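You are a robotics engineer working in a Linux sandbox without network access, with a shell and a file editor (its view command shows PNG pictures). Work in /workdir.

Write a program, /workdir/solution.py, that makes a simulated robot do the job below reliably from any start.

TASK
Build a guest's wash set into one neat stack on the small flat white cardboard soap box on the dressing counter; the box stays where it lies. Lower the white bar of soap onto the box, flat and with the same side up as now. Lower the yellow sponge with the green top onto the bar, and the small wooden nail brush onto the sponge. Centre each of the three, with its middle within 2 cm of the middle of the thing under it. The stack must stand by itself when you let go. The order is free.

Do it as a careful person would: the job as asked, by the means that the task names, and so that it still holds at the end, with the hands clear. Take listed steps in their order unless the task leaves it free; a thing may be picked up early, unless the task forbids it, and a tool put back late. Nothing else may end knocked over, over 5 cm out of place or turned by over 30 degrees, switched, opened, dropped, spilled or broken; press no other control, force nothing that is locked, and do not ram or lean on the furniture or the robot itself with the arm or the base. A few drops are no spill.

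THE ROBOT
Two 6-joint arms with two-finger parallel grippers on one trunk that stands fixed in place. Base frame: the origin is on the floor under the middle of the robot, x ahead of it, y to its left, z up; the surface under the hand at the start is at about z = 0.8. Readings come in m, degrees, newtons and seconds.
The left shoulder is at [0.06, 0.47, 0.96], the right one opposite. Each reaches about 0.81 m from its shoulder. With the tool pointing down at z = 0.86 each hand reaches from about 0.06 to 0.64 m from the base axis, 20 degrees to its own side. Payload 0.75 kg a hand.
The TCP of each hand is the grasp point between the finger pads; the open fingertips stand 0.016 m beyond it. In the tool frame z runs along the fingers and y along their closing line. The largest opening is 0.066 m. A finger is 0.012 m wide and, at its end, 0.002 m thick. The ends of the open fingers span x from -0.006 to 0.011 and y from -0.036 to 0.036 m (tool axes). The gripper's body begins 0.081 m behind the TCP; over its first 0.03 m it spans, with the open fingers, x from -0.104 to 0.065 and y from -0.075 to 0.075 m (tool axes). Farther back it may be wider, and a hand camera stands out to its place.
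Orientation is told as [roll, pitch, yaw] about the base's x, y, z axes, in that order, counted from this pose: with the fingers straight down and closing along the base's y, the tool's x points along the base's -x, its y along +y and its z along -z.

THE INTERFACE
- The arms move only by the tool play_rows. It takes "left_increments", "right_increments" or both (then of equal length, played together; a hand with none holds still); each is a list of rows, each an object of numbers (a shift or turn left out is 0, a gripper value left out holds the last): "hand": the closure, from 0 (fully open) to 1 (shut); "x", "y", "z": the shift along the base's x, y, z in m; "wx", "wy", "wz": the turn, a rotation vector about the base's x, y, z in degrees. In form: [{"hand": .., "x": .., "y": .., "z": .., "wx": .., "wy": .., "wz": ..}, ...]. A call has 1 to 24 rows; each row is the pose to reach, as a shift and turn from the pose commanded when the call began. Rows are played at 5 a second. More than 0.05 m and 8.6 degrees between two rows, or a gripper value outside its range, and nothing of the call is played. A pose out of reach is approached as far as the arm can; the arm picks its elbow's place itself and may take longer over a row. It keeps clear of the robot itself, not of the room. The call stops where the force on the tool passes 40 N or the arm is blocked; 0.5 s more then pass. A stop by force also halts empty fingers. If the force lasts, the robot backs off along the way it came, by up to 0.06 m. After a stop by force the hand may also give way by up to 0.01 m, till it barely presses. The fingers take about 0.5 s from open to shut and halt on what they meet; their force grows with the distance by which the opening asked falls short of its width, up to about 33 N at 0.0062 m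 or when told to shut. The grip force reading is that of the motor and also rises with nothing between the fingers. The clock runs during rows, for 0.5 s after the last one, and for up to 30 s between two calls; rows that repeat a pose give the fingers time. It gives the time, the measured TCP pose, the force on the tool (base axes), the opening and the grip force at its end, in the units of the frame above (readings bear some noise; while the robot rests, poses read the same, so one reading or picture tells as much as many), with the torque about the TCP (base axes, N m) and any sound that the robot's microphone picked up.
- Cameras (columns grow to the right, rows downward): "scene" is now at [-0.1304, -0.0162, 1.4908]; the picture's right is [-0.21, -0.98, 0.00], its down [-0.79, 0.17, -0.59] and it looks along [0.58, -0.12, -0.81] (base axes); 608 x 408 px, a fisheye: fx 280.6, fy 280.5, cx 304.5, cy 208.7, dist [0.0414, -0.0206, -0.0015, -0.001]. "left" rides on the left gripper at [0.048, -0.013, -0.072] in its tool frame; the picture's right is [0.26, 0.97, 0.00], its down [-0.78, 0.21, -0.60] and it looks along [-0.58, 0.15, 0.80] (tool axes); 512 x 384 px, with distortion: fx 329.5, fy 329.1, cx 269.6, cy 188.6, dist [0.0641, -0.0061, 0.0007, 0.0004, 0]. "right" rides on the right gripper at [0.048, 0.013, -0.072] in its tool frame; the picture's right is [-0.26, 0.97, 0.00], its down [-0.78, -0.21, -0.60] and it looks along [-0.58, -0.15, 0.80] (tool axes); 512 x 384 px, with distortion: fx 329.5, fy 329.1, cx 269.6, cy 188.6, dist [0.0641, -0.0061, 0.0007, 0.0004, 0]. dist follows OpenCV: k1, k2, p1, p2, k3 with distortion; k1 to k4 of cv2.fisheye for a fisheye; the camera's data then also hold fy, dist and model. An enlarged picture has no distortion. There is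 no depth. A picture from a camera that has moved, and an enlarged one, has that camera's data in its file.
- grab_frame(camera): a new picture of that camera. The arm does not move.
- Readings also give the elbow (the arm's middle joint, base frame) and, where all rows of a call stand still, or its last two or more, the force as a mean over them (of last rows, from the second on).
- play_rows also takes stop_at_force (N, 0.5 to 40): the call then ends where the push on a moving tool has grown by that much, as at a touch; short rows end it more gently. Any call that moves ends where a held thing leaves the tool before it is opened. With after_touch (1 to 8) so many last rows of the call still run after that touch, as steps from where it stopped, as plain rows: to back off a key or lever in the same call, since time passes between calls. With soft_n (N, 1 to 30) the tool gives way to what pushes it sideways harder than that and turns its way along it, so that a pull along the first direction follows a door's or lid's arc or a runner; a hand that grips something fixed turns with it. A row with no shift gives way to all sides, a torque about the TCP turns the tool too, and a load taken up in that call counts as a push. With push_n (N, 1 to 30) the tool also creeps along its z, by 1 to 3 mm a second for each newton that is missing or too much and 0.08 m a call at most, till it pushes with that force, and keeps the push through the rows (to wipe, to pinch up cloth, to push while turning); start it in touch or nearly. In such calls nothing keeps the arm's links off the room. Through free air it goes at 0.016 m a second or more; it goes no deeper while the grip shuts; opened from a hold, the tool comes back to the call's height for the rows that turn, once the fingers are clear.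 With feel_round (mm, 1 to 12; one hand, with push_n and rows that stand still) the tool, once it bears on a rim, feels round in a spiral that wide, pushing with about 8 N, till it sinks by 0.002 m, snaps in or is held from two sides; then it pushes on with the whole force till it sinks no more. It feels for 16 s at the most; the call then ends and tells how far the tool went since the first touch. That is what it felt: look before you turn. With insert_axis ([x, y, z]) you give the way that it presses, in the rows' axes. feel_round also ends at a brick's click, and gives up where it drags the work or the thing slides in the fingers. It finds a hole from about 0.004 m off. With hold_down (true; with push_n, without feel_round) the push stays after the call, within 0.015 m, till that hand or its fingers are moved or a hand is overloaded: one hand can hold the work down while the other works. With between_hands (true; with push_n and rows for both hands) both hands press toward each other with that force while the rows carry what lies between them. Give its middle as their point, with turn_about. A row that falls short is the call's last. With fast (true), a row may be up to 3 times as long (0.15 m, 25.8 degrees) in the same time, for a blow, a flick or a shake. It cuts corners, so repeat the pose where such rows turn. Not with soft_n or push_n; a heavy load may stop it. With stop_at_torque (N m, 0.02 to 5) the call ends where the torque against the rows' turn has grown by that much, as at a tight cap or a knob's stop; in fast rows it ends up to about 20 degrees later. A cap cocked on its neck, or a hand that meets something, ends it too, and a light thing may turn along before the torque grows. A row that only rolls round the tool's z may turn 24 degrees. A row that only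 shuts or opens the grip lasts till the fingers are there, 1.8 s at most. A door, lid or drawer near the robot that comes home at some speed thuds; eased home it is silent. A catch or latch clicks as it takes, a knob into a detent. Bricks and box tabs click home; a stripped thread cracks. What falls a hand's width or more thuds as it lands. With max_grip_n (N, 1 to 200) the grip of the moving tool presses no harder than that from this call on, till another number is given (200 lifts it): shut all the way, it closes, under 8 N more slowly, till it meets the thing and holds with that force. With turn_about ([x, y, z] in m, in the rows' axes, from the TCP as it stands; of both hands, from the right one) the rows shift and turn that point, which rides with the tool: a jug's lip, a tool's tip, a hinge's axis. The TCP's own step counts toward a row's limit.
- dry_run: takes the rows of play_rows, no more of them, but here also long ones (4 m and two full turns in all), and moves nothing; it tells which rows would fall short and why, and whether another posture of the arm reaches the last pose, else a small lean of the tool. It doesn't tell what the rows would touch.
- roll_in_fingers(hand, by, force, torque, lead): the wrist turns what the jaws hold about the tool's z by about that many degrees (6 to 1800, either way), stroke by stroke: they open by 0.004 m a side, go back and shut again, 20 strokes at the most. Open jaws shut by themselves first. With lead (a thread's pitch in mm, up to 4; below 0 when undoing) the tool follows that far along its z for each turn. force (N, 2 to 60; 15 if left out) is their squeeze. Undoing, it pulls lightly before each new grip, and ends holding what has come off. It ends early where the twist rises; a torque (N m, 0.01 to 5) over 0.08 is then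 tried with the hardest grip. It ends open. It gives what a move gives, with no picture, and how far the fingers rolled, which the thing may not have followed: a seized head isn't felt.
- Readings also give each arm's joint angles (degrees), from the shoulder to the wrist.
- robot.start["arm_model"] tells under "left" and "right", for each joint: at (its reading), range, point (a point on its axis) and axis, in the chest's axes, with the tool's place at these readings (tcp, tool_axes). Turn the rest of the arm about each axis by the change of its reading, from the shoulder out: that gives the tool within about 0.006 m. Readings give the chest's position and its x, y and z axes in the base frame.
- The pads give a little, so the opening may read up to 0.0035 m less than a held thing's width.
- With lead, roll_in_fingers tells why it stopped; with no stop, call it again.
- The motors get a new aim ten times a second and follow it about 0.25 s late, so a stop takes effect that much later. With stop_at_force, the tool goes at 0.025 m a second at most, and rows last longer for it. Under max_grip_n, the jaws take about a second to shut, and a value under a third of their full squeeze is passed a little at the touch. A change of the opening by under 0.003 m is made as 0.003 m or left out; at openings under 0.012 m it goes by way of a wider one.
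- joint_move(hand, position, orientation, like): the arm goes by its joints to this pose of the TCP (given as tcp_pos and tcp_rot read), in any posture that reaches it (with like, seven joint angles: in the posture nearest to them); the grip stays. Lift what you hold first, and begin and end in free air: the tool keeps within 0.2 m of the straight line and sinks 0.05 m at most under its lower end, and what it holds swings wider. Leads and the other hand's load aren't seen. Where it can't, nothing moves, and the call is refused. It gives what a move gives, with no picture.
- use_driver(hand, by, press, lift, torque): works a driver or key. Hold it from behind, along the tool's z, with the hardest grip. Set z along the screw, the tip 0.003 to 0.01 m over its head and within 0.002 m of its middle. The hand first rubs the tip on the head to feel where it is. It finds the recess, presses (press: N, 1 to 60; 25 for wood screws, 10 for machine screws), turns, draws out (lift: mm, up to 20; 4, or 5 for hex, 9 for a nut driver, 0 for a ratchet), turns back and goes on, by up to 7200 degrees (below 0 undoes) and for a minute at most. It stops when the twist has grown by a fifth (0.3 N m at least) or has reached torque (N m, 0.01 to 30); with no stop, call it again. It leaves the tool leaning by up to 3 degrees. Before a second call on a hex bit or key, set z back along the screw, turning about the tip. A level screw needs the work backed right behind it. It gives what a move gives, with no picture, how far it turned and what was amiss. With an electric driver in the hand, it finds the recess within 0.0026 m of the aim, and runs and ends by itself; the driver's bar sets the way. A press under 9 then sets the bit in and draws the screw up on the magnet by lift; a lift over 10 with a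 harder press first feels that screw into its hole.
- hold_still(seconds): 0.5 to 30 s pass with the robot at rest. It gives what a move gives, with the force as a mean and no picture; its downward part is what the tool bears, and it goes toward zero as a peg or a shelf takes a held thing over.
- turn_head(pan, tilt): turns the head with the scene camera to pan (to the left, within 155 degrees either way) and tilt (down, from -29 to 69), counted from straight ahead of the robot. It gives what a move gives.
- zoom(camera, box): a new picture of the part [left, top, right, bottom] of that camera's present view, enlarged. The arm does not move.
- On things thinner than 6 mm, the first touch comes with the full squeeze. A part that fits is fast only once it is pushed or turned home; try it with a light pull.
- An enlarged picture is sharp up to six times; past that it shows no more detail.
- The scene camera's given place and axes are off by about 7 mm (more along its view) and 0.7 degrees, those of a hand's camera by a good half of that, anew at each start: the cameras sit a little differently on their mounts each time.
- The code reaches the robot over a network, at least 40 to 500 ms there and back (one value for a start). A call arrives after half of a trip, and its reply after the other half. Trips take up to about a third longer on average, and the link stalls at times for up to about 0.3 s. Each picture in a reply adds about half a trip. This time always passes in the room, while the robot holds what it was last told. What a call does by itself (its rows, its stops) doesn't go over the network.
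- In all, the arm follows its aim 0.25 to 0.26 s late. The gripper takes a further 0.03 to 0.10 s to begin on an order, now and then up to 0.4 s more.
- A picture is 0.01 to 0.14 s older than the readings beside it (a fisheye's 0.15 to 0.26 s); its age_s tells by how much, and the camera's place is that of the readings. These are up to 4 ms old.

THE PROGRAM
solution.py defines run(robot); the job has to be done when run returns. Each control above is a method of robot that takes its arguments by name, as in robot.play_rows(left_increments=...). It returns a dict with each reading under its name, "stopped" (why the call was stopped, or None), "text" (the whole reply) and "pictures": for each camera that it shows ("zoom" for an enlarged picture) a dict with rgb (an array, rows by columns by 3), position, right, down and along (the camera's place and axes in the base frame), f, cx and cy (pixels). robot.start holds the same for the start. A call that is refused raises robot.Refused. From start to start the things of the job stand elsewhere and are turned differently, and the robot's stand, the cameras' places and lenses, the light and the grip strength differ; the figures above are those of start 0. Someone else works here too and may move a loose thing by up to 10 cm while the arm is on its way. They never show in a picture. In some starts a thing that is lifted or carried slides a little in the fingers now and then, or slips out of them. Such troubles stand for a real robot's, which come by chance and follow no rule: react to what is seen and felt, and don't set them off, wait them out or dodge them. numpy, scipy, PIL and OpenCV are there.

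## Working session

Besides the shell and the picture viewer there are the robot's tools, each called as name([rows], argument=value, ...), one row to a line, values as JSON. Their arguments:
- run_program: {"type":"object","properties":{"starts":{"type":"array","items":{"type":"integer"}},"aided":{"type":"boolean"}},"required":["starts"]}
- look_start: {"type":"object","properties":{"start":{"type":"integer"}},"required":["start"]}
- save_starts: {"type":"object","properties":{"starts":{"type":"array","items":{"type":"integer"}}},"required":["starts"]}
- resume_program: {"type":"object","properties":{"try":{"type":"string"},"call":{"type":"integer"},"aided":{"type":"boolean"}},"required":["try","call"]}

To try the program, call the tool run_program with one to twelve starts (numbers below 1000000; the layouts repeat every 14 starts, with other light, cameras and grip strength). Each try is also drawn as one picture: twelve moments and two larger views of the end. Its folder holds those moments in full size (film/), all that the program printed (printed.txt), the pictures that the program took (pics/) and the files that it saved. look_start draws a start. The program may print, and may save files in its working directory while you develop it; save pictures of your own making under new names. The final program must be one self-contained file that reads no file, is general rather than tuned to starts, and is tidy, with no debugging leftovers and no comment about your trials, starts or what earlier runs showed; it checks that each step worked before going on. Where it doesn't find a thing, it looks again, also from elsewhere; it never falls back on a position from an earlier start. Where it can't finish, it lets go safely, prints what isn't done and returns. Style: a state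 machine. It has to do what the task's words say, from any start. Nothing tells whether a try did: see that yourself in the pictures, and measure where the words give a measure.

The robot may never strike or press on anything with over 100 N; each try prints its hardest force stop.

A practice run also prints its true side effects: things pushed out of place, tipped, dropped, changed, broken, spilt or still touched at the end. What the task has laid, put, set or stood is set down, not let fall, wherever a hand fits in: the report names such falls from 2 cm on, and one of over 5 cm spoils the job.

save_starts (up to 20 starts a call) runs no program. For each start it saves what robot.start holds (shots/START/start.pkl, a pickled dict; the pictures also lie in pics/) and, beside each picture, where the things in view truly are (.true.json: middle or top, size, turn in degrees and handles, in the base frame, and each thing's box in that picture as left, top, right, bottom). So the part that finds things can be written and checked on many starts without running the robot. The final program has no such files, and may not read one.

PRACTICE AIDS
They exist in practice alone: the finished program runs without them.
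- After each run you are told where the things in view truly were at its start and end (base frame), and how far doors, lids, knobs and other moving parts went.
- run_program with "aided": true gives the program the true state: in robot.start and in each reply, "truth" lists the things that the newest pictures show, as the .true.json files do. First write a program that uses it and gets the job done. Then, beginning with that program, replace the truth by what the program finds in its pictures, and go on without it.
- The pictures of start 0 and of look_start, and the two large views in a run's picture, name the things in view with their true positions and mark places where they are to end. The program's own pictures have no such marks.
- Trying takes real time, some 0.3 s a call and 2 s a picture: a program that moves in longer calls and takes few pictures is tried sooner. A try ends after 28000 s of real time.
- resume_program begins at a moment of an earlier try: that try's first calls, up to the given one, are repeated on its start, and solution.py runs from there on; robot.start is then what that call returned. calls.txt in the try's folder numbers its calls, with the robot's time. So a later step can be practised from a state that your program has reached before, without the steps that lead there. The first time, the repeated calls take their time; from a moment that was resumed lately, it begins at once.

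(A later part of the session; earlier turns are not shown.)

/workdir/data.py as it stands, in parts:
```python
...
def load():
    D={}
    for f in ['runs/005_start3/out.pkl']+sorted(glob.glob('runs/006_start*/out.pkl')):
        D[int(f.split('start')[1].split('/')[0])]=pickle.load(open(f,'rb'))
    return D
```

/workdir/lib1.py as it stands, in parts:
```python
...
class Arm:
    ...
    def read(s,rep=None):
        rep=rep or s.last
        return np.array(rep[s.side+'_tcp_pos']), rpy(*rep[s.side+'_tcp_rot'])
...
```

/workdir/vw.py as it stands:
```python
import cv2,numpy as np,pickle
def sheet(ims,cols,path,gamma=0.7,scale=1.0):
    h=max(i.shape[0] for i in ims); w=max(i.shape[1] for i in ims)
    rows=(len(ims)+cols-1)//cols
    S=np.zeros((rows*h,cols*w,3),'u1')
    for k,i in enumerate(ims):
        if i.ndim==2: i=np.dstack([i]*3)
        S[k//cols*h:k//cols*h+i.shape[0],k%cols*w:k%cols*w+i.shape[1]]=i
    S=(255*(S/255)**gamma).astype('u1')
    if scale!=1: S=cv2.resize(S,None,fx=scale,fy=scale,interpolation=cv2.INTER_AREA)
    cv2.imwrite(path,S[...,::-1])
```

View /workdir/v/a.png

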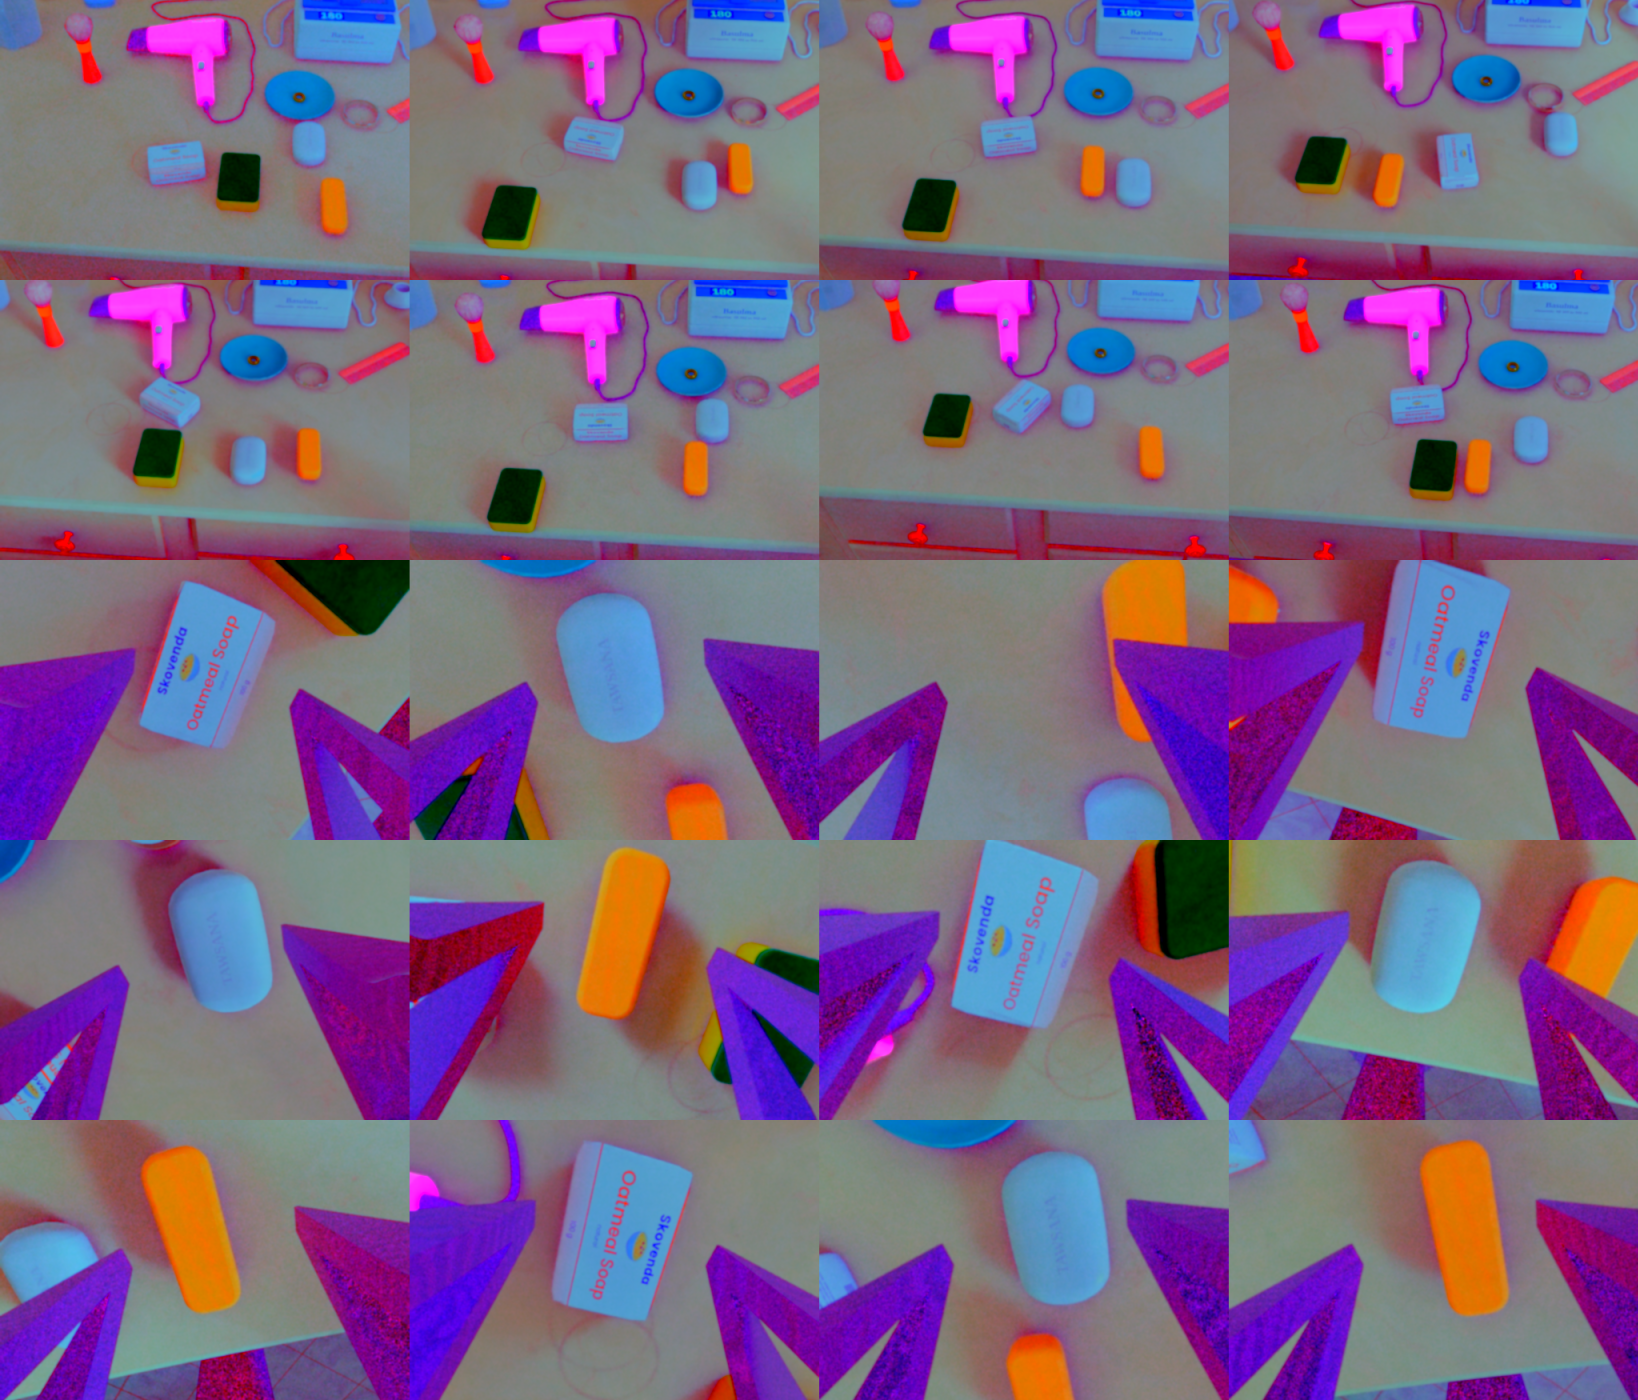

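```bash
mkdir -p /workdir/src; cd /workdir; cat > src/p1_base.py <<'EOF'
"""Stack a bar of soap, a sponge and a nail brush on a soap box with two arms.

The head camera surveys the counter, a planner picks the next move (straight onto the stack, or by
way of a free spot where one arm cannot reach both ends), and the hand camera steers each grasp
and measures each target. A new survey after every move checks the outcome.
"""
from dataclasses import dataclass, replace
from itertools import product

import cv2
import numpy as np
from scipy.ndimage import gaussian_filter1d, map_coordinates
from scipy.spatial.transform import Rotation

COUNTER_Z = 0.8
LAYERS = ("box", "soap", "sponge", "brush")
UP = np.array([0.0, 0.0, 1.0])


# ---------------------------------------------------------------------------------- geometry

def turn(vector):
    """Rotation matrix of a rotation vector in degrees."""
    return cv2.Rodrigues(np.radians(np.asarray(vector, float)))[0]


def turn_vector(matrix):
    return Rotation.from_matrix(matrix).as_rotvec(degrees=True)


def wrap(angle, period=360.0):
    return (angle + period / 2) % period - period / 2


def ramp(value, low, high):
    """0 at low, 1 at high, straight between."""
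    return np.clip((value - low) / (high - low), 0.0, 1.0)


def rounded_solid(length, width, corner, profile):
    """Vertices of a convex solid: rounded rectangles at the (height, inset) pairs of profile."""
    vertices = []
    for (height, inset), quarter, step in product(profile, range(4), range(7)):
        radius = max(corner - inset, 0.0)
        angle, diagonal = np.radians(90 * quarter + 15 * step), np.radians(90 * quarter + 45)
        vertices.append([
            np.sign(np.cos(diagonal)) * (length / 2 - inset - radius) + radius * np.cos(angle),
            np.sign(np.sin(diagonal)) * (width / 2 - inset - radius) + radius * np.sin(angle),
            height])
    return np.array(vertices)


@dataclass(frozen=True)
class Shape:
    """A thing's size and outline; its frame lies in the middle of its underside, x lengthwise."""
    size: tuple
    colour: str
    vertices: np.ndarray


SHAPES = {
    "box": Shape((0.092, 0.062, 0.034), "carton", rounded_solid(
        0.092, 0.062, 0.002, [(0.0, 0.0), (0.034, 0.0)])),
    "soap": Shape((0.087, 0.057, 0.030), "white", rounded_solid(
        0.087, 0.057, 0.022, [(0.015 + 0.015 * np.sin(a), 0.012 * (1 - np.cos(a)))
                              for a in np.radians(np.arange(-75, 76, 15))])),
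    "sponge": Shape((0.090, 0.060, 0.032), "sponge", rounded_solid(
        0.090, 0.060, 0.006, [(0.0, 0.0), (0.032, 0.0)])),
    "brush": Shape((0.095, 0.036, 0.034), "wood", rounded_solid(
        0.095, 0.036, 0.012, [(0.012, 0.002), (0.015, 0.0), (0.030, 0.0), (0.034, 0.003)])),
}


@dataclass(frozen=True)
class Spot:
    """Where a thing lies flat: the middle of its underside and its heading in degrees."""
    x: float
    y: float
    z: float
    yaw: float

    @property
    def point(self):
        return np.array([self.x, self.y, self.z])

    @property
    def frame(self):
        return turn(UP * self.yaw), self.point

    def moved(self, dx, dy, dyaw=0.0):
        return Spot(self.x + dx, self.y + dy, self.z, self.yaw + dyaw)

    def distance(self, other):
        return float(np.hypot(self.x - other.x, self.y - other.y))

EOF
cat > src/p2_vision.py <<'EOF'

# ------------------------------------------------------------------------------------ vision

class View:
    """A picture with its camera, and maps of how well each pixel fits each thing's colour."""

    def __init__(self, picture, offset=np.zeros(3)):
        self.picture = picture
        self.position = np.asarray(picture["position"], float) + offset
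        self.axes = np.array([picture[axis] for axis in ("right", "down", "along")], float)
        self.rgb = cv2.GaussianBlur(picture["rgb"].astype(np.float32), (0, 0), 0.9)
        self.height, self.width = self.rgb.shape[:2]
        self.hidden = np.zeros((self.height, self.width), np.uint8)
        self._classify()

    def _classify(self):
        """Colours count relative to the counter's, which takes out the light's cast."""
        log = np.log(self.rgb + 4)
        tones = np.dstack([log[..., 0] - log[..., 1], log[..., 2] - log[..., 1], log.mean(2)])
        samples = tones[::4, ::4].reshape(-1, 3)
        samples = samples[samples[:, 2] > np.percentile(samples[:, 2], 90) - 0.8]
        counter = np.median(samples, axis=0)
        for _ in range(3):
            near = np.linalg.norm(samples[:, :2] - counter[:2], axis=1)
            counter = np.median(samples[near <= max(0.05, np.percentile(near, 30))], axis=0)
        red, blue, light = np.moveaxis(tones - counter, 2, 0)
        lit = ramp(light, -1.0, -0.7)
        white = ramp(blue - red, 0.05, 0.13) * ramp(red, -0.2, -0.14) * ramp(blue, 0.34, 0.26) * lit
        green = ramp(red, -0.2, -0.4) * ramp(blue, 0.0, -0.1)
        yellow = ramp(blue + red, -0.2, -0.4) * ramp(blue, -0.25, -0.4)
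        wood = ramp(red - blue, 0.13, 0.27) * ramp(red, 0.03, 0.09) * ramp(red, 0.45, 0.35) * lit
        self.tones = red, blue, light
        self.maps = {
            "white": white,
            "sponge": np.maximum(green, yellow),
            "wood": wood * (1 - yellow),
            "dark": ramp(light, -0.8, -1.2) * (1 - green),
            "counter": ramp(np.hypot(red, blue), 0.1, 0.06) * ramp(light, -0.7, -0.5)}
        pixels_per_m = self.picture["f"] * abs(self.axes[2, 2]) / (self.position[2] - COUNTER_Z)
        lettering = cv2.getStructuringElement(cv2.MORPH_ELLIPSE, (int(0.005 * pixels_per_m) * 2 + 1,) * 2)
        self.maps["carton"] = cv2.morphologyEx(white, cv2.MORPH_CLOSE, lettering)

    def project(self, points):
        local = (points - self.position) @ self.axes.T
        flat = local[..., :2] / np.maximum(local[..., 2:], 0.005)
        radius = np.maximum(np.linalg.norm(flat, axis=-1, keepdims=True), 1e-9)
        picture = self.picture
        if picture.get("model") == "fisheye":
            angle = np.arctan(radius)
            flat = flat * angle * np.polyval([*picture["dist"][::-1], 1], angle ** 2) / radius
        elif picture.get("model") == "radial":
            k1, k2 = picture["dist"][:2]
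            flat = flat * np.polyval([k2, k1, 1], np.minimum(radius, 1.5) ** 2)
        return flat * [picture["f"], picture.get("fy", picture["f"])] + [picture["cx"], picture["cy"]]

    def outline(self, vertices, frame, count=90):
        """Points of a convex solid, in its own frame, evenly spread along its outline."""
        pixels = self.project(vertices @ frame[0].T + frame[1])
        loop = cv2.convexHull(pixels.astype(np.float32), returnPoints=False).ravel()
        loop = np.append(loop, loop[0])
        arc = np.append(0, np.cumsum(np.linalg.norm(np.diff(vertices[loop], axis=0), axis=1)))
        steps = (np.arange(count) + 0.5) * arc[-1] / count
        return np.column_stack([np.interp(steps, arc, vertices[loop, axis]) for axis in range(3)])

    def silhouette(self, vertices, frame):
        mask = np.zeros((self.height, self.width), np.uint8)
        hull = cv2.convexHull(self.project(vertices @ frame[0].T + frame[1]).astype(np.float32))
        return cv2.fillConvexPoly(mask, np.int32(hull * 8), 1, shift=3)

    def sample(self, image, pixels, outside=0.0):
        return map_coordinates(image, [pixels[..., 1], pixels[..., 0]], output=np.float32, order=1, cval=outside)


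def find_edges(view, colour, pixels, blocked, span):
    """Seek along an outline's normals for where the colour ends.

    Gives the normals, the distance to the edge along each, its strength, and which were in sight.
    """
    tangents = np.roll(pixels, -1, axis=0) - np.roll(pixels, 1, axis=0)
    normals = tangents[:, ::-1] * [1, -1] / (np.linalg.norm(tangents, axis=1, keepdims=True) + 1e-9)
    normals *= np.sign(np.sum(normals * (pixels - pixels.mean(axis=0))))
    steps = np.arange(-span - 4, span + 4.01, 0.5)
    lines = pixels[:, None] + steps[:, None] * normals[:, None]
    clear = view.sample(blocked, lines, outside=1.0) < 0.01
    usable = (gaussian_filter1d(clear * 1.0, 3, axis=1) > 0.97) & (np.abs(steps) <= span)
    fall = -gaussian_filter1d(view.sample(view.maps[colour], lines), 4, axis=1, order=1) * 10 * usable
    coarse = np.argmax(fall * (1 - 0.4 * (steps / span) ** 2), axis=1)
    strength = fall[np.arange(len(pixels)), coarse]
    contrast = sum(gaussian_filter1d(view.sample(view.rgb[..., channel], lines), 1.5, axis=1, order=1) ** 2
                   for channel in range(3))
    contrast = (contrast * (np.abs(steps - steps[coarse][:, None]) <= 2.5)) ** 2 + 1e-12
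    return normals, contrast @ steps / contrast.sum(axis=1), strength, usable[:, len(steps) // 2]


def fit(view, shapes, frames_of, mean, information, spans, start=None, beside=None):
    """Move solids until their outlines lie on the picture's edges.

    frames_of turns the parameters into a frame for each solid; mean and information are the prior.
    beside holds further (shape, frame) pairs that only hide edges. Gives the parameters, their
    information matrix and, for each solid, the shares of its outline in sight and confirmed.
    """
    values = np.array(mean if start is None else start, float)
    probes = np.diag(0.02 / np.sqrt(np.diag(information)))
    for span in spans:
        frames = frames_of(values)
        probed = [frames_of(values + probe) for probe in probes]
        solids = [(shapes[name], frames[name]) for name in frames] + list(beside or ())
        masks = [view.silhouette(shape.vertices, frame) for shape, frame in solids]
        rows, misses, weights, support = [], [], [], {}
        for name, (shape, frame) in zip(frames, solids):
            blocked = view.hidden.copy()
            for (other, other_frame), mask in zip(solids, masks):
                if other is not shape and conceals(view, other, other_frame, shape, frame):
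                    blocked |= mask
            points = view.outline(shape.vertices, frame)
            pixels = view.project(points @ frame[0].T + frame[1])
            normals, miss, strength, in_sight = find_edges(view, shape.colour, pixels, blocked, span)
            shifts = [view.project(points @ p[name][0].T + p[name][1]) - pixels for p in probed]
            rows.append(np.einsum("knc,nc->nk", shifts, normals) / np.diag(probes))
            misses.append(miss)
            weights.append(ramp(strength, 0.15, 0.5))
            confirmed = in_sight & (strength > 0.2) & (np.abs(miss) < 2.5)
            support[name] = Support(in_sight.mean(), confirmed.sum() / max(in_sight.sum(), 1))
        rows, misses, weights = np.vstack(rows), np.concatenate(misses), np.concatenate(weights)
        change, scale = np.zeros(len(values)), max(0.8, span / 4)
        for softness in (4, 2, 1, 1):
            trust = weights / (1 + ((misses - rows @ change) / (softness * scale)) ** 2) / (3 * scale) ** 2
            posterior = information + rows.T @ (rows * trust[:, None])
            change = np.linalg.solve(posterior, rows.T @ (trust * misses) + information @ (mean - values))
        values = values + change
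    fit.rms = np.sqrt(np.sum(weights * np.minimum(misses ** 2, 4)) / max(weights.sum(), 1))
    return values, posterior, support


@dataclass(frozen=True)
class Support:
    in_sight: float
    confirmed: float


def conceals(view, shape, frame, other, other_frame):
    """Whether a solid hides another's outline, by being in front of it or of like colour."""
    if {shape.colour, other.colour} <= {"white", "carton"}:
        return True
    if abs(frame[1][2] - other_frame[1][2]) > 0.02:
        return frame[1][2] > other_frame[1][2]
    return np.linalg.norm(frame[1] - view.position) < np.linalg.norm(other_frame[1] - view.position)

EOF
cat > dev.py <<'EOF'
import glob,os
_src=''.join(open(f).read() for f in sorted(glob.glob('/workdir/src/p*.py')))
open('/workdir/_all.py','w').write(_src)
from _all import *
import _all
from vw import *; from data import *
np.set_printoptions(suppress=True,linewidth=200,precision=2)
def draw(view,items,color=(255,0,0)):
    im=np.ascontiguousarray(view.picture['rgb']).copy()
    for verts,fr in items:
        px=view.project(view.outline(verts,fr,120)@fr[0].T+fr[1])
        for u,v in px:
            if 0<=u<view.width-1 and 0<=v<view.height-1: im[int(round(v)),int(round(u))]=color; im[int(round(v)),int(round(u))+1]=color
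    return im
def rd(rep,side): return np.array(rep[side+'_tcp_pos']),Rotation.from_euler('xyz',rep[side+'_tcp_rot'],degrees=True).as_matrix()@np.diag([-1.,1,-1])
EOF
cat > t_finger.py <<'EOF'
from dev import *
from scipy.optimize import least_squares
def finger(q,s,gap=0.0659):
    x0,x1,zt,sx0,sx1,sy,th=q; h=0.05; y=gap/2
    V=[[x,s*(y+t),zt] for x in (x0,x1) for t in (0,th)]+[[x,s*(y+t),zt-h] for x in (x0-sx0*h,x1+sx1*h) for t in (sy*h,0.02)]
    return np.array(V)
q0=np.array([-0.003,0.009,0.016,0.38,0.38,0.03,0.002])
items=[]
D=load()
for k in D:
    for e in D[k]:
        if e['tag']=='park': items.append((View(e['pic']),rd(e['read'],e['side']),e['side']))
for i in range(20):
    s=pickle.load(open(f'shots/{i}/start.pkl','rb'))
    if i not in D:
        for c in ('left','right'): items.append((View(s['pictures'][c]),rd(s,c),c))
print(np.std([(v.position-p)@R*[1,1 if c=='left' else -1,1] for v,(p,R),c in items],0)*1000)
T=np.zeros((len(items),3))
for span in (30,20,12,8,5,4,3,3):
    obs=[]
    for (v,(p,R),c),t in zip(items,T):
        for s in (1,-1):
            V=finger(q0,s); fr=(R,p+R@t); pts=v.outline(V,fr,150); px=v.project(pts@R.T+fr[1])
            n,m,st,ok=find_edges(v,'dark',px,v.hidden,span); ok&=(pts[:,2]>-0.012)&(st>0.4)
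            obs.append((px+n*m[:,None])[ok])
    def res(x):
        q=x[:7]; out=[]
        for j,(v,(p,R),c) in enumerate(items):
            t=x[7+3*j:10+3*j]
            for i,s in enumerate((1,-1)):
                P=v.project((finger(q,s)+t)@R.T+p); P=P[cv2.convexHull(P.astype('f4'),returnPoints=False).ravel()]
                E=np.roll(P,-1,0)-P; N=E[:,::-1]*[1,-1]/np.linalg.norm(E,axis=1)[:,None]
                out.append(((obs[2*j+i][:,None]-P)*N).sum(2).max(1)/2)
            out.append(t/0.003)
        out.append([(q[6]-0.002)/0.0005])
        return np.concatenate(out)
    from scipy.sparse import lil_matrix
    nres=len(res(np.r_[q0,T.ravel()])); S=lil_matrix((nres,7+T.size)); S[:,:7]=1; r=0
    for j in range(len(items)):
        m=len(obs[2*j])+len(obs[2*j+1])+3; S[r:r+m,7+3*j:10+3*j]=1; r+=m
    sol=least_squares(res,np.r_[q0,T.ravel()],loss='soft_l1',jac_sparsity=S,x_scale='jac',max_nfev=12)
    q0=sol.x[:7]; T=sol.x[7:].reshape(-1,3); print(span,np.round(q0*1000,1),np.median(np.abs(sol.fun))*2)
print(T.mean(0)*1000,T.std(0)*1000,np.abs(T).max(0)*1000)
sheet([draw(v,[(finger(q0,s),(R,p+R@t)) for s in (1,-1)]) for (v,(p,R),c),t in list(zip(items,T))[:6]],3,'v/a.png',0.6)
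EOF
python3 t_finger.py
```

```text
[0.7  0.59 0.28]
30 [ -1.    8.8  16.2 322.  226.7  74.4   1.9] 0.3568845877951121
20 [ -1.1   8.7  16.2 329.  219.2  76.5   1.6] 0.31376935735524825
12 [ -1.3   8.5  16.2 330.  220.1  77.8   1.8] 0.305180216874434
8 [ -1.4   8.5  16.1 330.  220.1  77.8   1.8] 0.28994613072145814
5 [ -1.4   8.5  16.  333.  219.7  79.4   1.7] 0.27283308817067997
4 [ -1.4   8.5  16.1 333.5 219.4  79.8   1.7] 0.2731394856073951
3 [ -1.4   8.5  16.1 332.1 219.6  79.2   1.7] 0.27480072151778956
3 [ -1.4   8.5  16.1 330.3 219.4  78.1   1.8] 0.26965768206925667
[-0.06 -0.41 -0.38] [3.07 2.54 4.75] [ 6.41  6.94 16.5 ]Traceback (most recent call last):
  File "/workdir/t_finger.py", line 44, in <module>
    sheet([draw(v,[(finger(q0,s),(R,p+R@t)) for s in (1,-1)]) for (v,(p,R),c),t in list(zip(items,T))[:6]],3,'v/a.png',0.6)
           ~~~~^^^^^^^^^^^^^^^^^^^^^^^^^^^^^^^^^^^^^^^^^^^^^^
  File "/workdir/dev.py", line 13, in draw
    if 0<=u<view.width-1 and 0<=v<view.height-1: im[int(round(v)),int(round(u))]=color; im[int(round(v)),int(round(u))+1]=color
                                                                                        ~~^^^^^^^^^^^^^^^^^^^^^^^^^^^^^^^
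IndexError: index 512 is out of bounds for axis 1 with size 512
```

View /workdir/v/a.png

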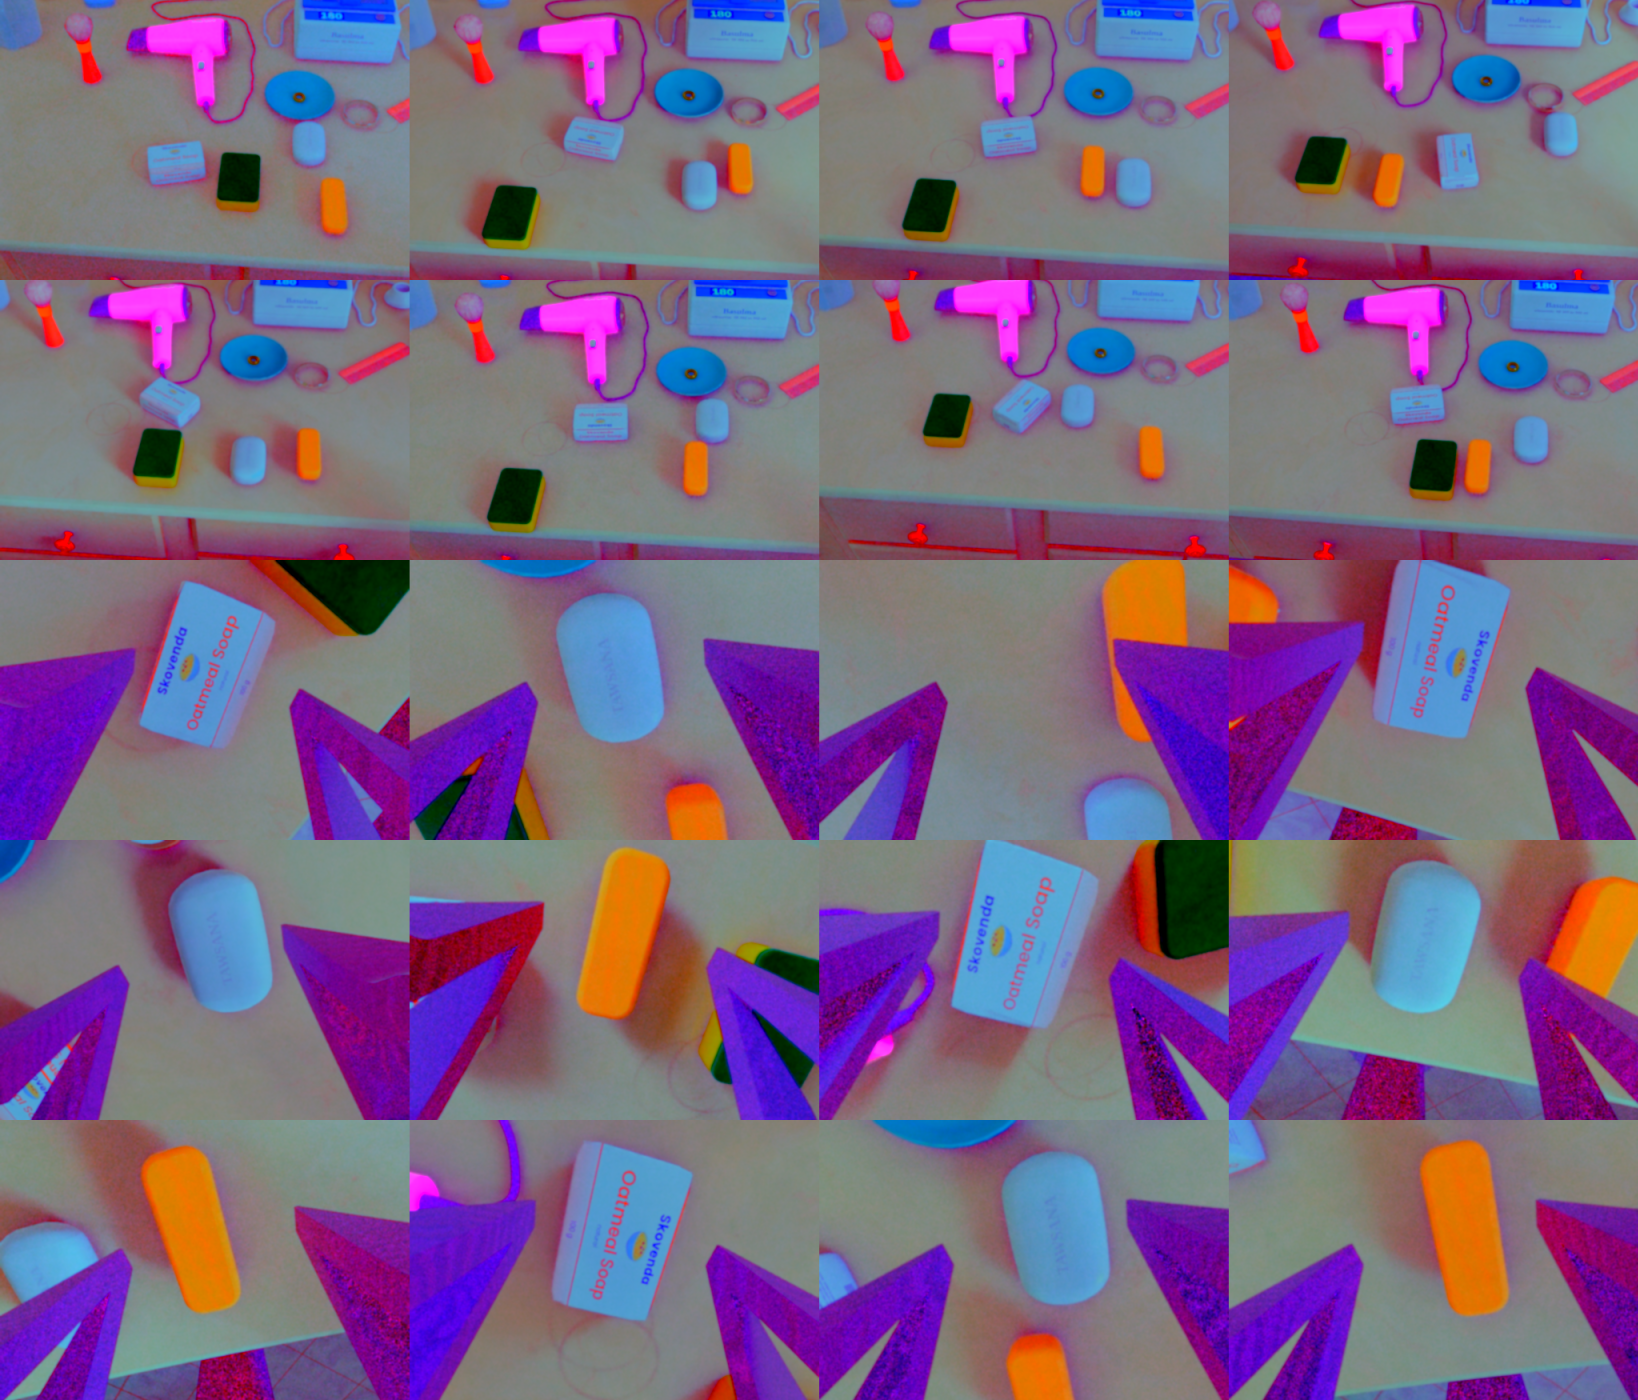

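```bash
cd /workdir; sed -i 's/0<=u<view.width-1 and/0<=u<view.width-2 and/' dev.py
cat > t_shape.py <<'EOF'
from dev import *
from scipy.optimize import least_squares
from scipy.sparse import lil_matrix
def finger(s,h,gap=0.0659):
    return np.array([[x,s*(gap/2+t),0.016] for x in (-.0014,.0085) for t in (0,.002)]+[[x,s*(gap/2+t),0.016-h] for x in (-.0014-.33*h,.0085+.22*h) for t in (.078*h,.002+.38*h)])
D=load(); items=[]
for k in D:
    off={}
    for e in D[k]:
        if e['tag']=='park':
            v=View(e['pic']); p,R=rd(e['read'],e['side'])
            x,_,sup=fit(v,{s:Shape(None,'dark',finger(s,.035)) for s in (1,-1)},lambda x:{s:(R,p+R@x) for s in (1,-1)},np.zeros(3),np.eye(3)/.004**2,(30,20,12,6,3,3))
            off[e['side']]=x; print(k,e['side'],x*1000,[round(float(s.confirmed),2) for s in sup.values()],end=' | ')
        elif e['tag']!='scene':
            p,R=rd(e['read'],e['side']); v=View(e['pic'],-R@off[e['side']]); n=e['tag']
            for s in (1,-1): v.hidden|=cv2.dilate(v.silhouette(finger(s,.068),(R,p)),np.ones((7,7)))
            c,y=e['truth'][n]; F=Spot(c[0],c[1],.8,y).frame
            def fr(x,F=F,p=p,n=n):
                Q=turn(x[3:]).T; return {n:(Q@F[0],p+Q@(F[1]-p-x[:3]))}
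            info=np.diag(1/np.array([.008]*3+[4]*3)**2)
            x,_,sup=fit(v,SHAPES,fr,np.zeros(6),info,(40,30,20,12,8,5,3,3))
            if sup[n].in_sight>.6 and sup[n].confirmed>.5: items.append([k,n,v,fr,x,e['side'],p,R])
            else: print('\nskip',k,n,sup[n])
    print()
pickle.dump([(k,n,v.picture,v.position,v.hidden,fr.__defaults__,x,s,p,R) for k,n,v,fr,x,s,p,R in items],open('items.pkl','wb'))
ims=[draw(v,[(SHAPES[n].vertices,fr(x)[n])])[:330,80:440] for k,n,v,fr,x,*_ in items if k in (3,23,26)][2::3]
sheet(ims,4,'v/a.png',0.9,1.2)
for k,n,v,fr,x,s,p,R in items:
    if k in (3,23,26,27): print(k,n,s,'t',x[:3]*1000,'w',x[3:],'w tool',x[3:]@R)
EOF
python3 t_shape.py
```

```text
3 left [-5.87  2.5   4.98] [0.64, 0.68] | 3 right [ 0.43 -2.73 -0.27] [0.69, 0.68] | 
skip 3 brush Support(in_sight=np.float64(0.5555555555555556), confirmed=np.float64(1.0))

skip 3 brush Support(in_sight=np.float64(0.12222222222222222), confirmed=np.float64(1.0))

1 left [-1.97  5.83 -1.33] [0.7, 0.68] | 1 right [-1.75  0.7  -3.  ] [0.88, 0.69] | 
2 left [ 0.09 -2.98 -0.93] [0.66, 0.76] | 2 right [-5.86 -2.26  1.17] [0.69, 0.69] | 
23 left [2.74 0.37 5.38] [0.65, 0.68] | 23 right [-3.63 -4.71 -0.69] [0.57, 0.6] | 
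25 left [ 2.49 -4.09 -4.33] [0.69, 0.89] | 25 right [-1.58 -1.79  2.72] [0.73, 0.68] | 
26 left [ 1.94 -3.02  0.28] [0.61, 0.76] | 26 right [-2.68 -4.23  0.25] [0.3, 0.68] | 
27 left [ 0.43  0.25 -2.4 ] [0.68, 0.7] | 27 right [-0.94 -0.68 -4.68] [0.88, 0.68] | 
4 left [ 0.66 -0.52  3.58] [0.68, 0.68] | 4 right [1.94 2.76 0.71] [0.86, 0.68] | 
5 left [ 0.3  -1.17  3.41] [0.68, 0.68] | 5 right [ 1.05 -1.58 -0.54] [0.74, 0.68] | 
6 left [-0.47  1.97  3.29] [0.68, 0.68] | 6 right [-1.07  0.4  -2.53] [0.88, 0.68] | 
7 left [ 2.08 -1.71 -1.47] [0.66, 0.74] | 7 right [-2.64 -0.24  2.18] [0.75, 0.68] | 
3 box left t [ 2.05  0.1  14.29] w [-4.08  2.7   5.45] w tool [-1.65  3.19 -6.38]
3 box left t [ 5.69  2.62 12.33] w [-4.99  4.19  6.14] w tool [-3.    3.69 -7.58]
3 box left t [ 4.72  2.62 11.2 ] w [-4.98  3.08  6.59] w tool [-1.83  3.95 -7.66]
3 soap right t [-1.07 -5.31  0.71] w [-2.5  -1.18  2.31] w tool [-1.63  1.24 -2.96]
3 soap right t [ 0.61 -7.5   0.02] w [-1.31 -1.26  2.12] w tool [-0.56  1.3  -2.41]
3 soap right t [ 0.97 -7.49 -0.38] w [-1.36 -1.41  1.7 ] w tool [-0.74  1.45 -2.01]
3 sponge left t [ -0.    -2.25 -10.37] w [0.28 4.57 5.41] w tool [ 2.03 -4.71 -4.89]
3 sponge left t [-0.08 -0.04 -8.19] w [0.59 4.5  6.01] w tool [ 2.52 -4.64 -5.37]
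3 sponge left t [-0.27  1.7  -6.65] w [0.51 4.2  6.32] w tool [ 2.55 -4.36 -5.69]
3 brush right t [ 0.99 -2.57  1.23] w [-0.98  0.46  3.41] w tool [ 2.05  0.47 -2.9 ]
23 box left t [-3.43  1.3   9.38] w [-2.49 -0.93  0.3 ] w tool [-2.39  0.43 -1.14]
23 box left t [-4.38  0.92  7.  ] w [-3.26 -1.91  0.71] w tool [-3.13  1.24 -1.84]
23 box left t [ 0.53 -0.35  8.17] w [-1.56  0.73  0.09] w tool [-1.29 -1.02 -0.52]
23 soap right t [-3.15  0.74  8.79] w [ 1.59  1.45 -0.28] w tool [ 1.42 -1.44  0.78]
23 soap right t [-5.25 -0.09  8.37] w [ 2.05  0.51 -0.54] w tool [ 1.77 -0.5   1.18]
23 soap right t [-5.5   0.91  8.33] w [ 0.91  0.03 -0.73] w tool [ 0.63 -0.03  0.98]
23 sponge left t [-3.46  0.59 -9.44] w [-1.39 -2.19  0.32] w tool [ 1.42 -2.18  0.17]
23 sponge left t [-3.21  0.44 -7.79] w [-1.62 -2.77  0.38] w tool [ 1.67 -2.76  0.2 ]
23 sponge left t [-2.09 -0.25 -6.37] w [-1.44 -2.59  0.42] w tool [ 1.5  -2.59  0.1 ]
23 brush left t [-1.32 -2.94  1.95] w [-0.08 -0.34  1.01] w tool [ 0.41 -0.34 -0.92]
23 brush left t [-1.75 -3.29  0.43] w [ 0.52 -0.71  0.79] w tool [-0.23 -0.71 -0.91]
23 brush left t [-0.65 -2.42 -0.4 ] w [-0.09  0.53  0.64] w tool [ 0.3   0.53 -0.57]
26 box left t [ 4.88 -1.52  6.3 ] w [-0.3   1.33  2.32] w tool [-0.2   0.95 -2.51]
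26 box left t [ 4.61 -3.33  4.64] w [0.63 2.27 2.14] w tool [-1.47  0.58 -2.76]
26 box left t [ 2.89 -3.88  3.59] w [1.14 2.25 1.94] w tool [-1.75  0.13 -2.65]
26 soap left t [ 1.75 -3.36  1.21] w [-1.38 -1.15  1.14] w tool [-0.95  1.13 -1.54]
26 soap left t [ 3.31 -3.29  4.98] w [-1.18 -0.74  1.29] w tool [-0.72  0.72 -1.61]
26 soap left t [ 4.21 -3.59  5.64] w [-1.24 -0.23  1.3 ] w tool [-0.76  0.21 -1.64]
26 sponge left t [-2.68  0.76 -9.85] w [-0.46 -3.03  1.81] w tool [ 1.05 -3.02 -1.56]
26 sponge left t [-2.76  0.12 -8.33] w [-0.46 -3.58  1.72] w tool [ 1.03 -3.58 -1.46]
26 sponge left t [-2.24 -0.89 -7.37] w [-0.39 -3.6   1.65] w tool [ 0.93 -3.6  -1.43]
26 brush right t [-0.56 -6.12 -2.24] w [-1.79  1.56 -0.18] w tool [-1.76 -1.55 -0.45]
26 brush right t [ 1.82 -8.12 -2.61] w [-1.41  1.96 -0.5 ] w tool [-1.49 -1.96 -0.03]
26 brush right t [ 3.41 -8.67 -2.97] w [-1.49  2.62 -0.63] w tool [-1.61 -2.62  0.04]
27 box left t [ 4.71 -1.24  7.79] w [-2.57  0.52  1.54] w tool [-0.22  2.51 -1.71]
27 box left t [ 1.94 -2.49  5.85] w [-2.76  0.74  1.62] w tool [-0.4   2.68 -1.85]
27 box left t [-0.6  -3.44  5.15] w [-2.59 -0.05  1.58] w tool [ 0.33  2.58 -1.56]
27 soap right t [0.9  1.87 3.87] w [ 1.12 -1.67  1.18] w tool [ 1.43  1.67 -0.78]
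27 soap right t [-1.53  3.17  3.49] w [ 2.05 -2.2   1.45] w tool [ 2.4   2.2  -0.74]
27 soap right t [-2.5   5.55  3.07] w [ 1.7  -2.51  1.74] w tool [ 2.16  2.5  -1.14]
27 sponge left t [ -3.8    1.97 -13.48] w [-0.71 -4.9   0.8 ] w tool [ 0.99 -4.9  -0.47]
27 sponge left t [ -3.32   0.93 -11.36] w [-0.62 -5.34  0.57] w tool [ 0.81 -5.34 -0.3 ]
27 sponge left t [ -2.33   0.23 -10.14] w [-0.59 -4.96  0.41] w tool [ 0.73 -4.96 -0.17]
27 brush right t [1.35 4.4  2.98] w [ 1.4  -1.43  2.01] w tool [ 1.97  1.42 -1.47]
27 brush right t [-1.6   6.78  2.67] w [ 1.21 -2.14  2.32] w tool [ 1.9   2.13 -1.82]
27 brush right t [-3.1   8.49  2.45] w [ 0.86 -2.58  2.53] w tool [ 1.64  2.57 -2.13]
```

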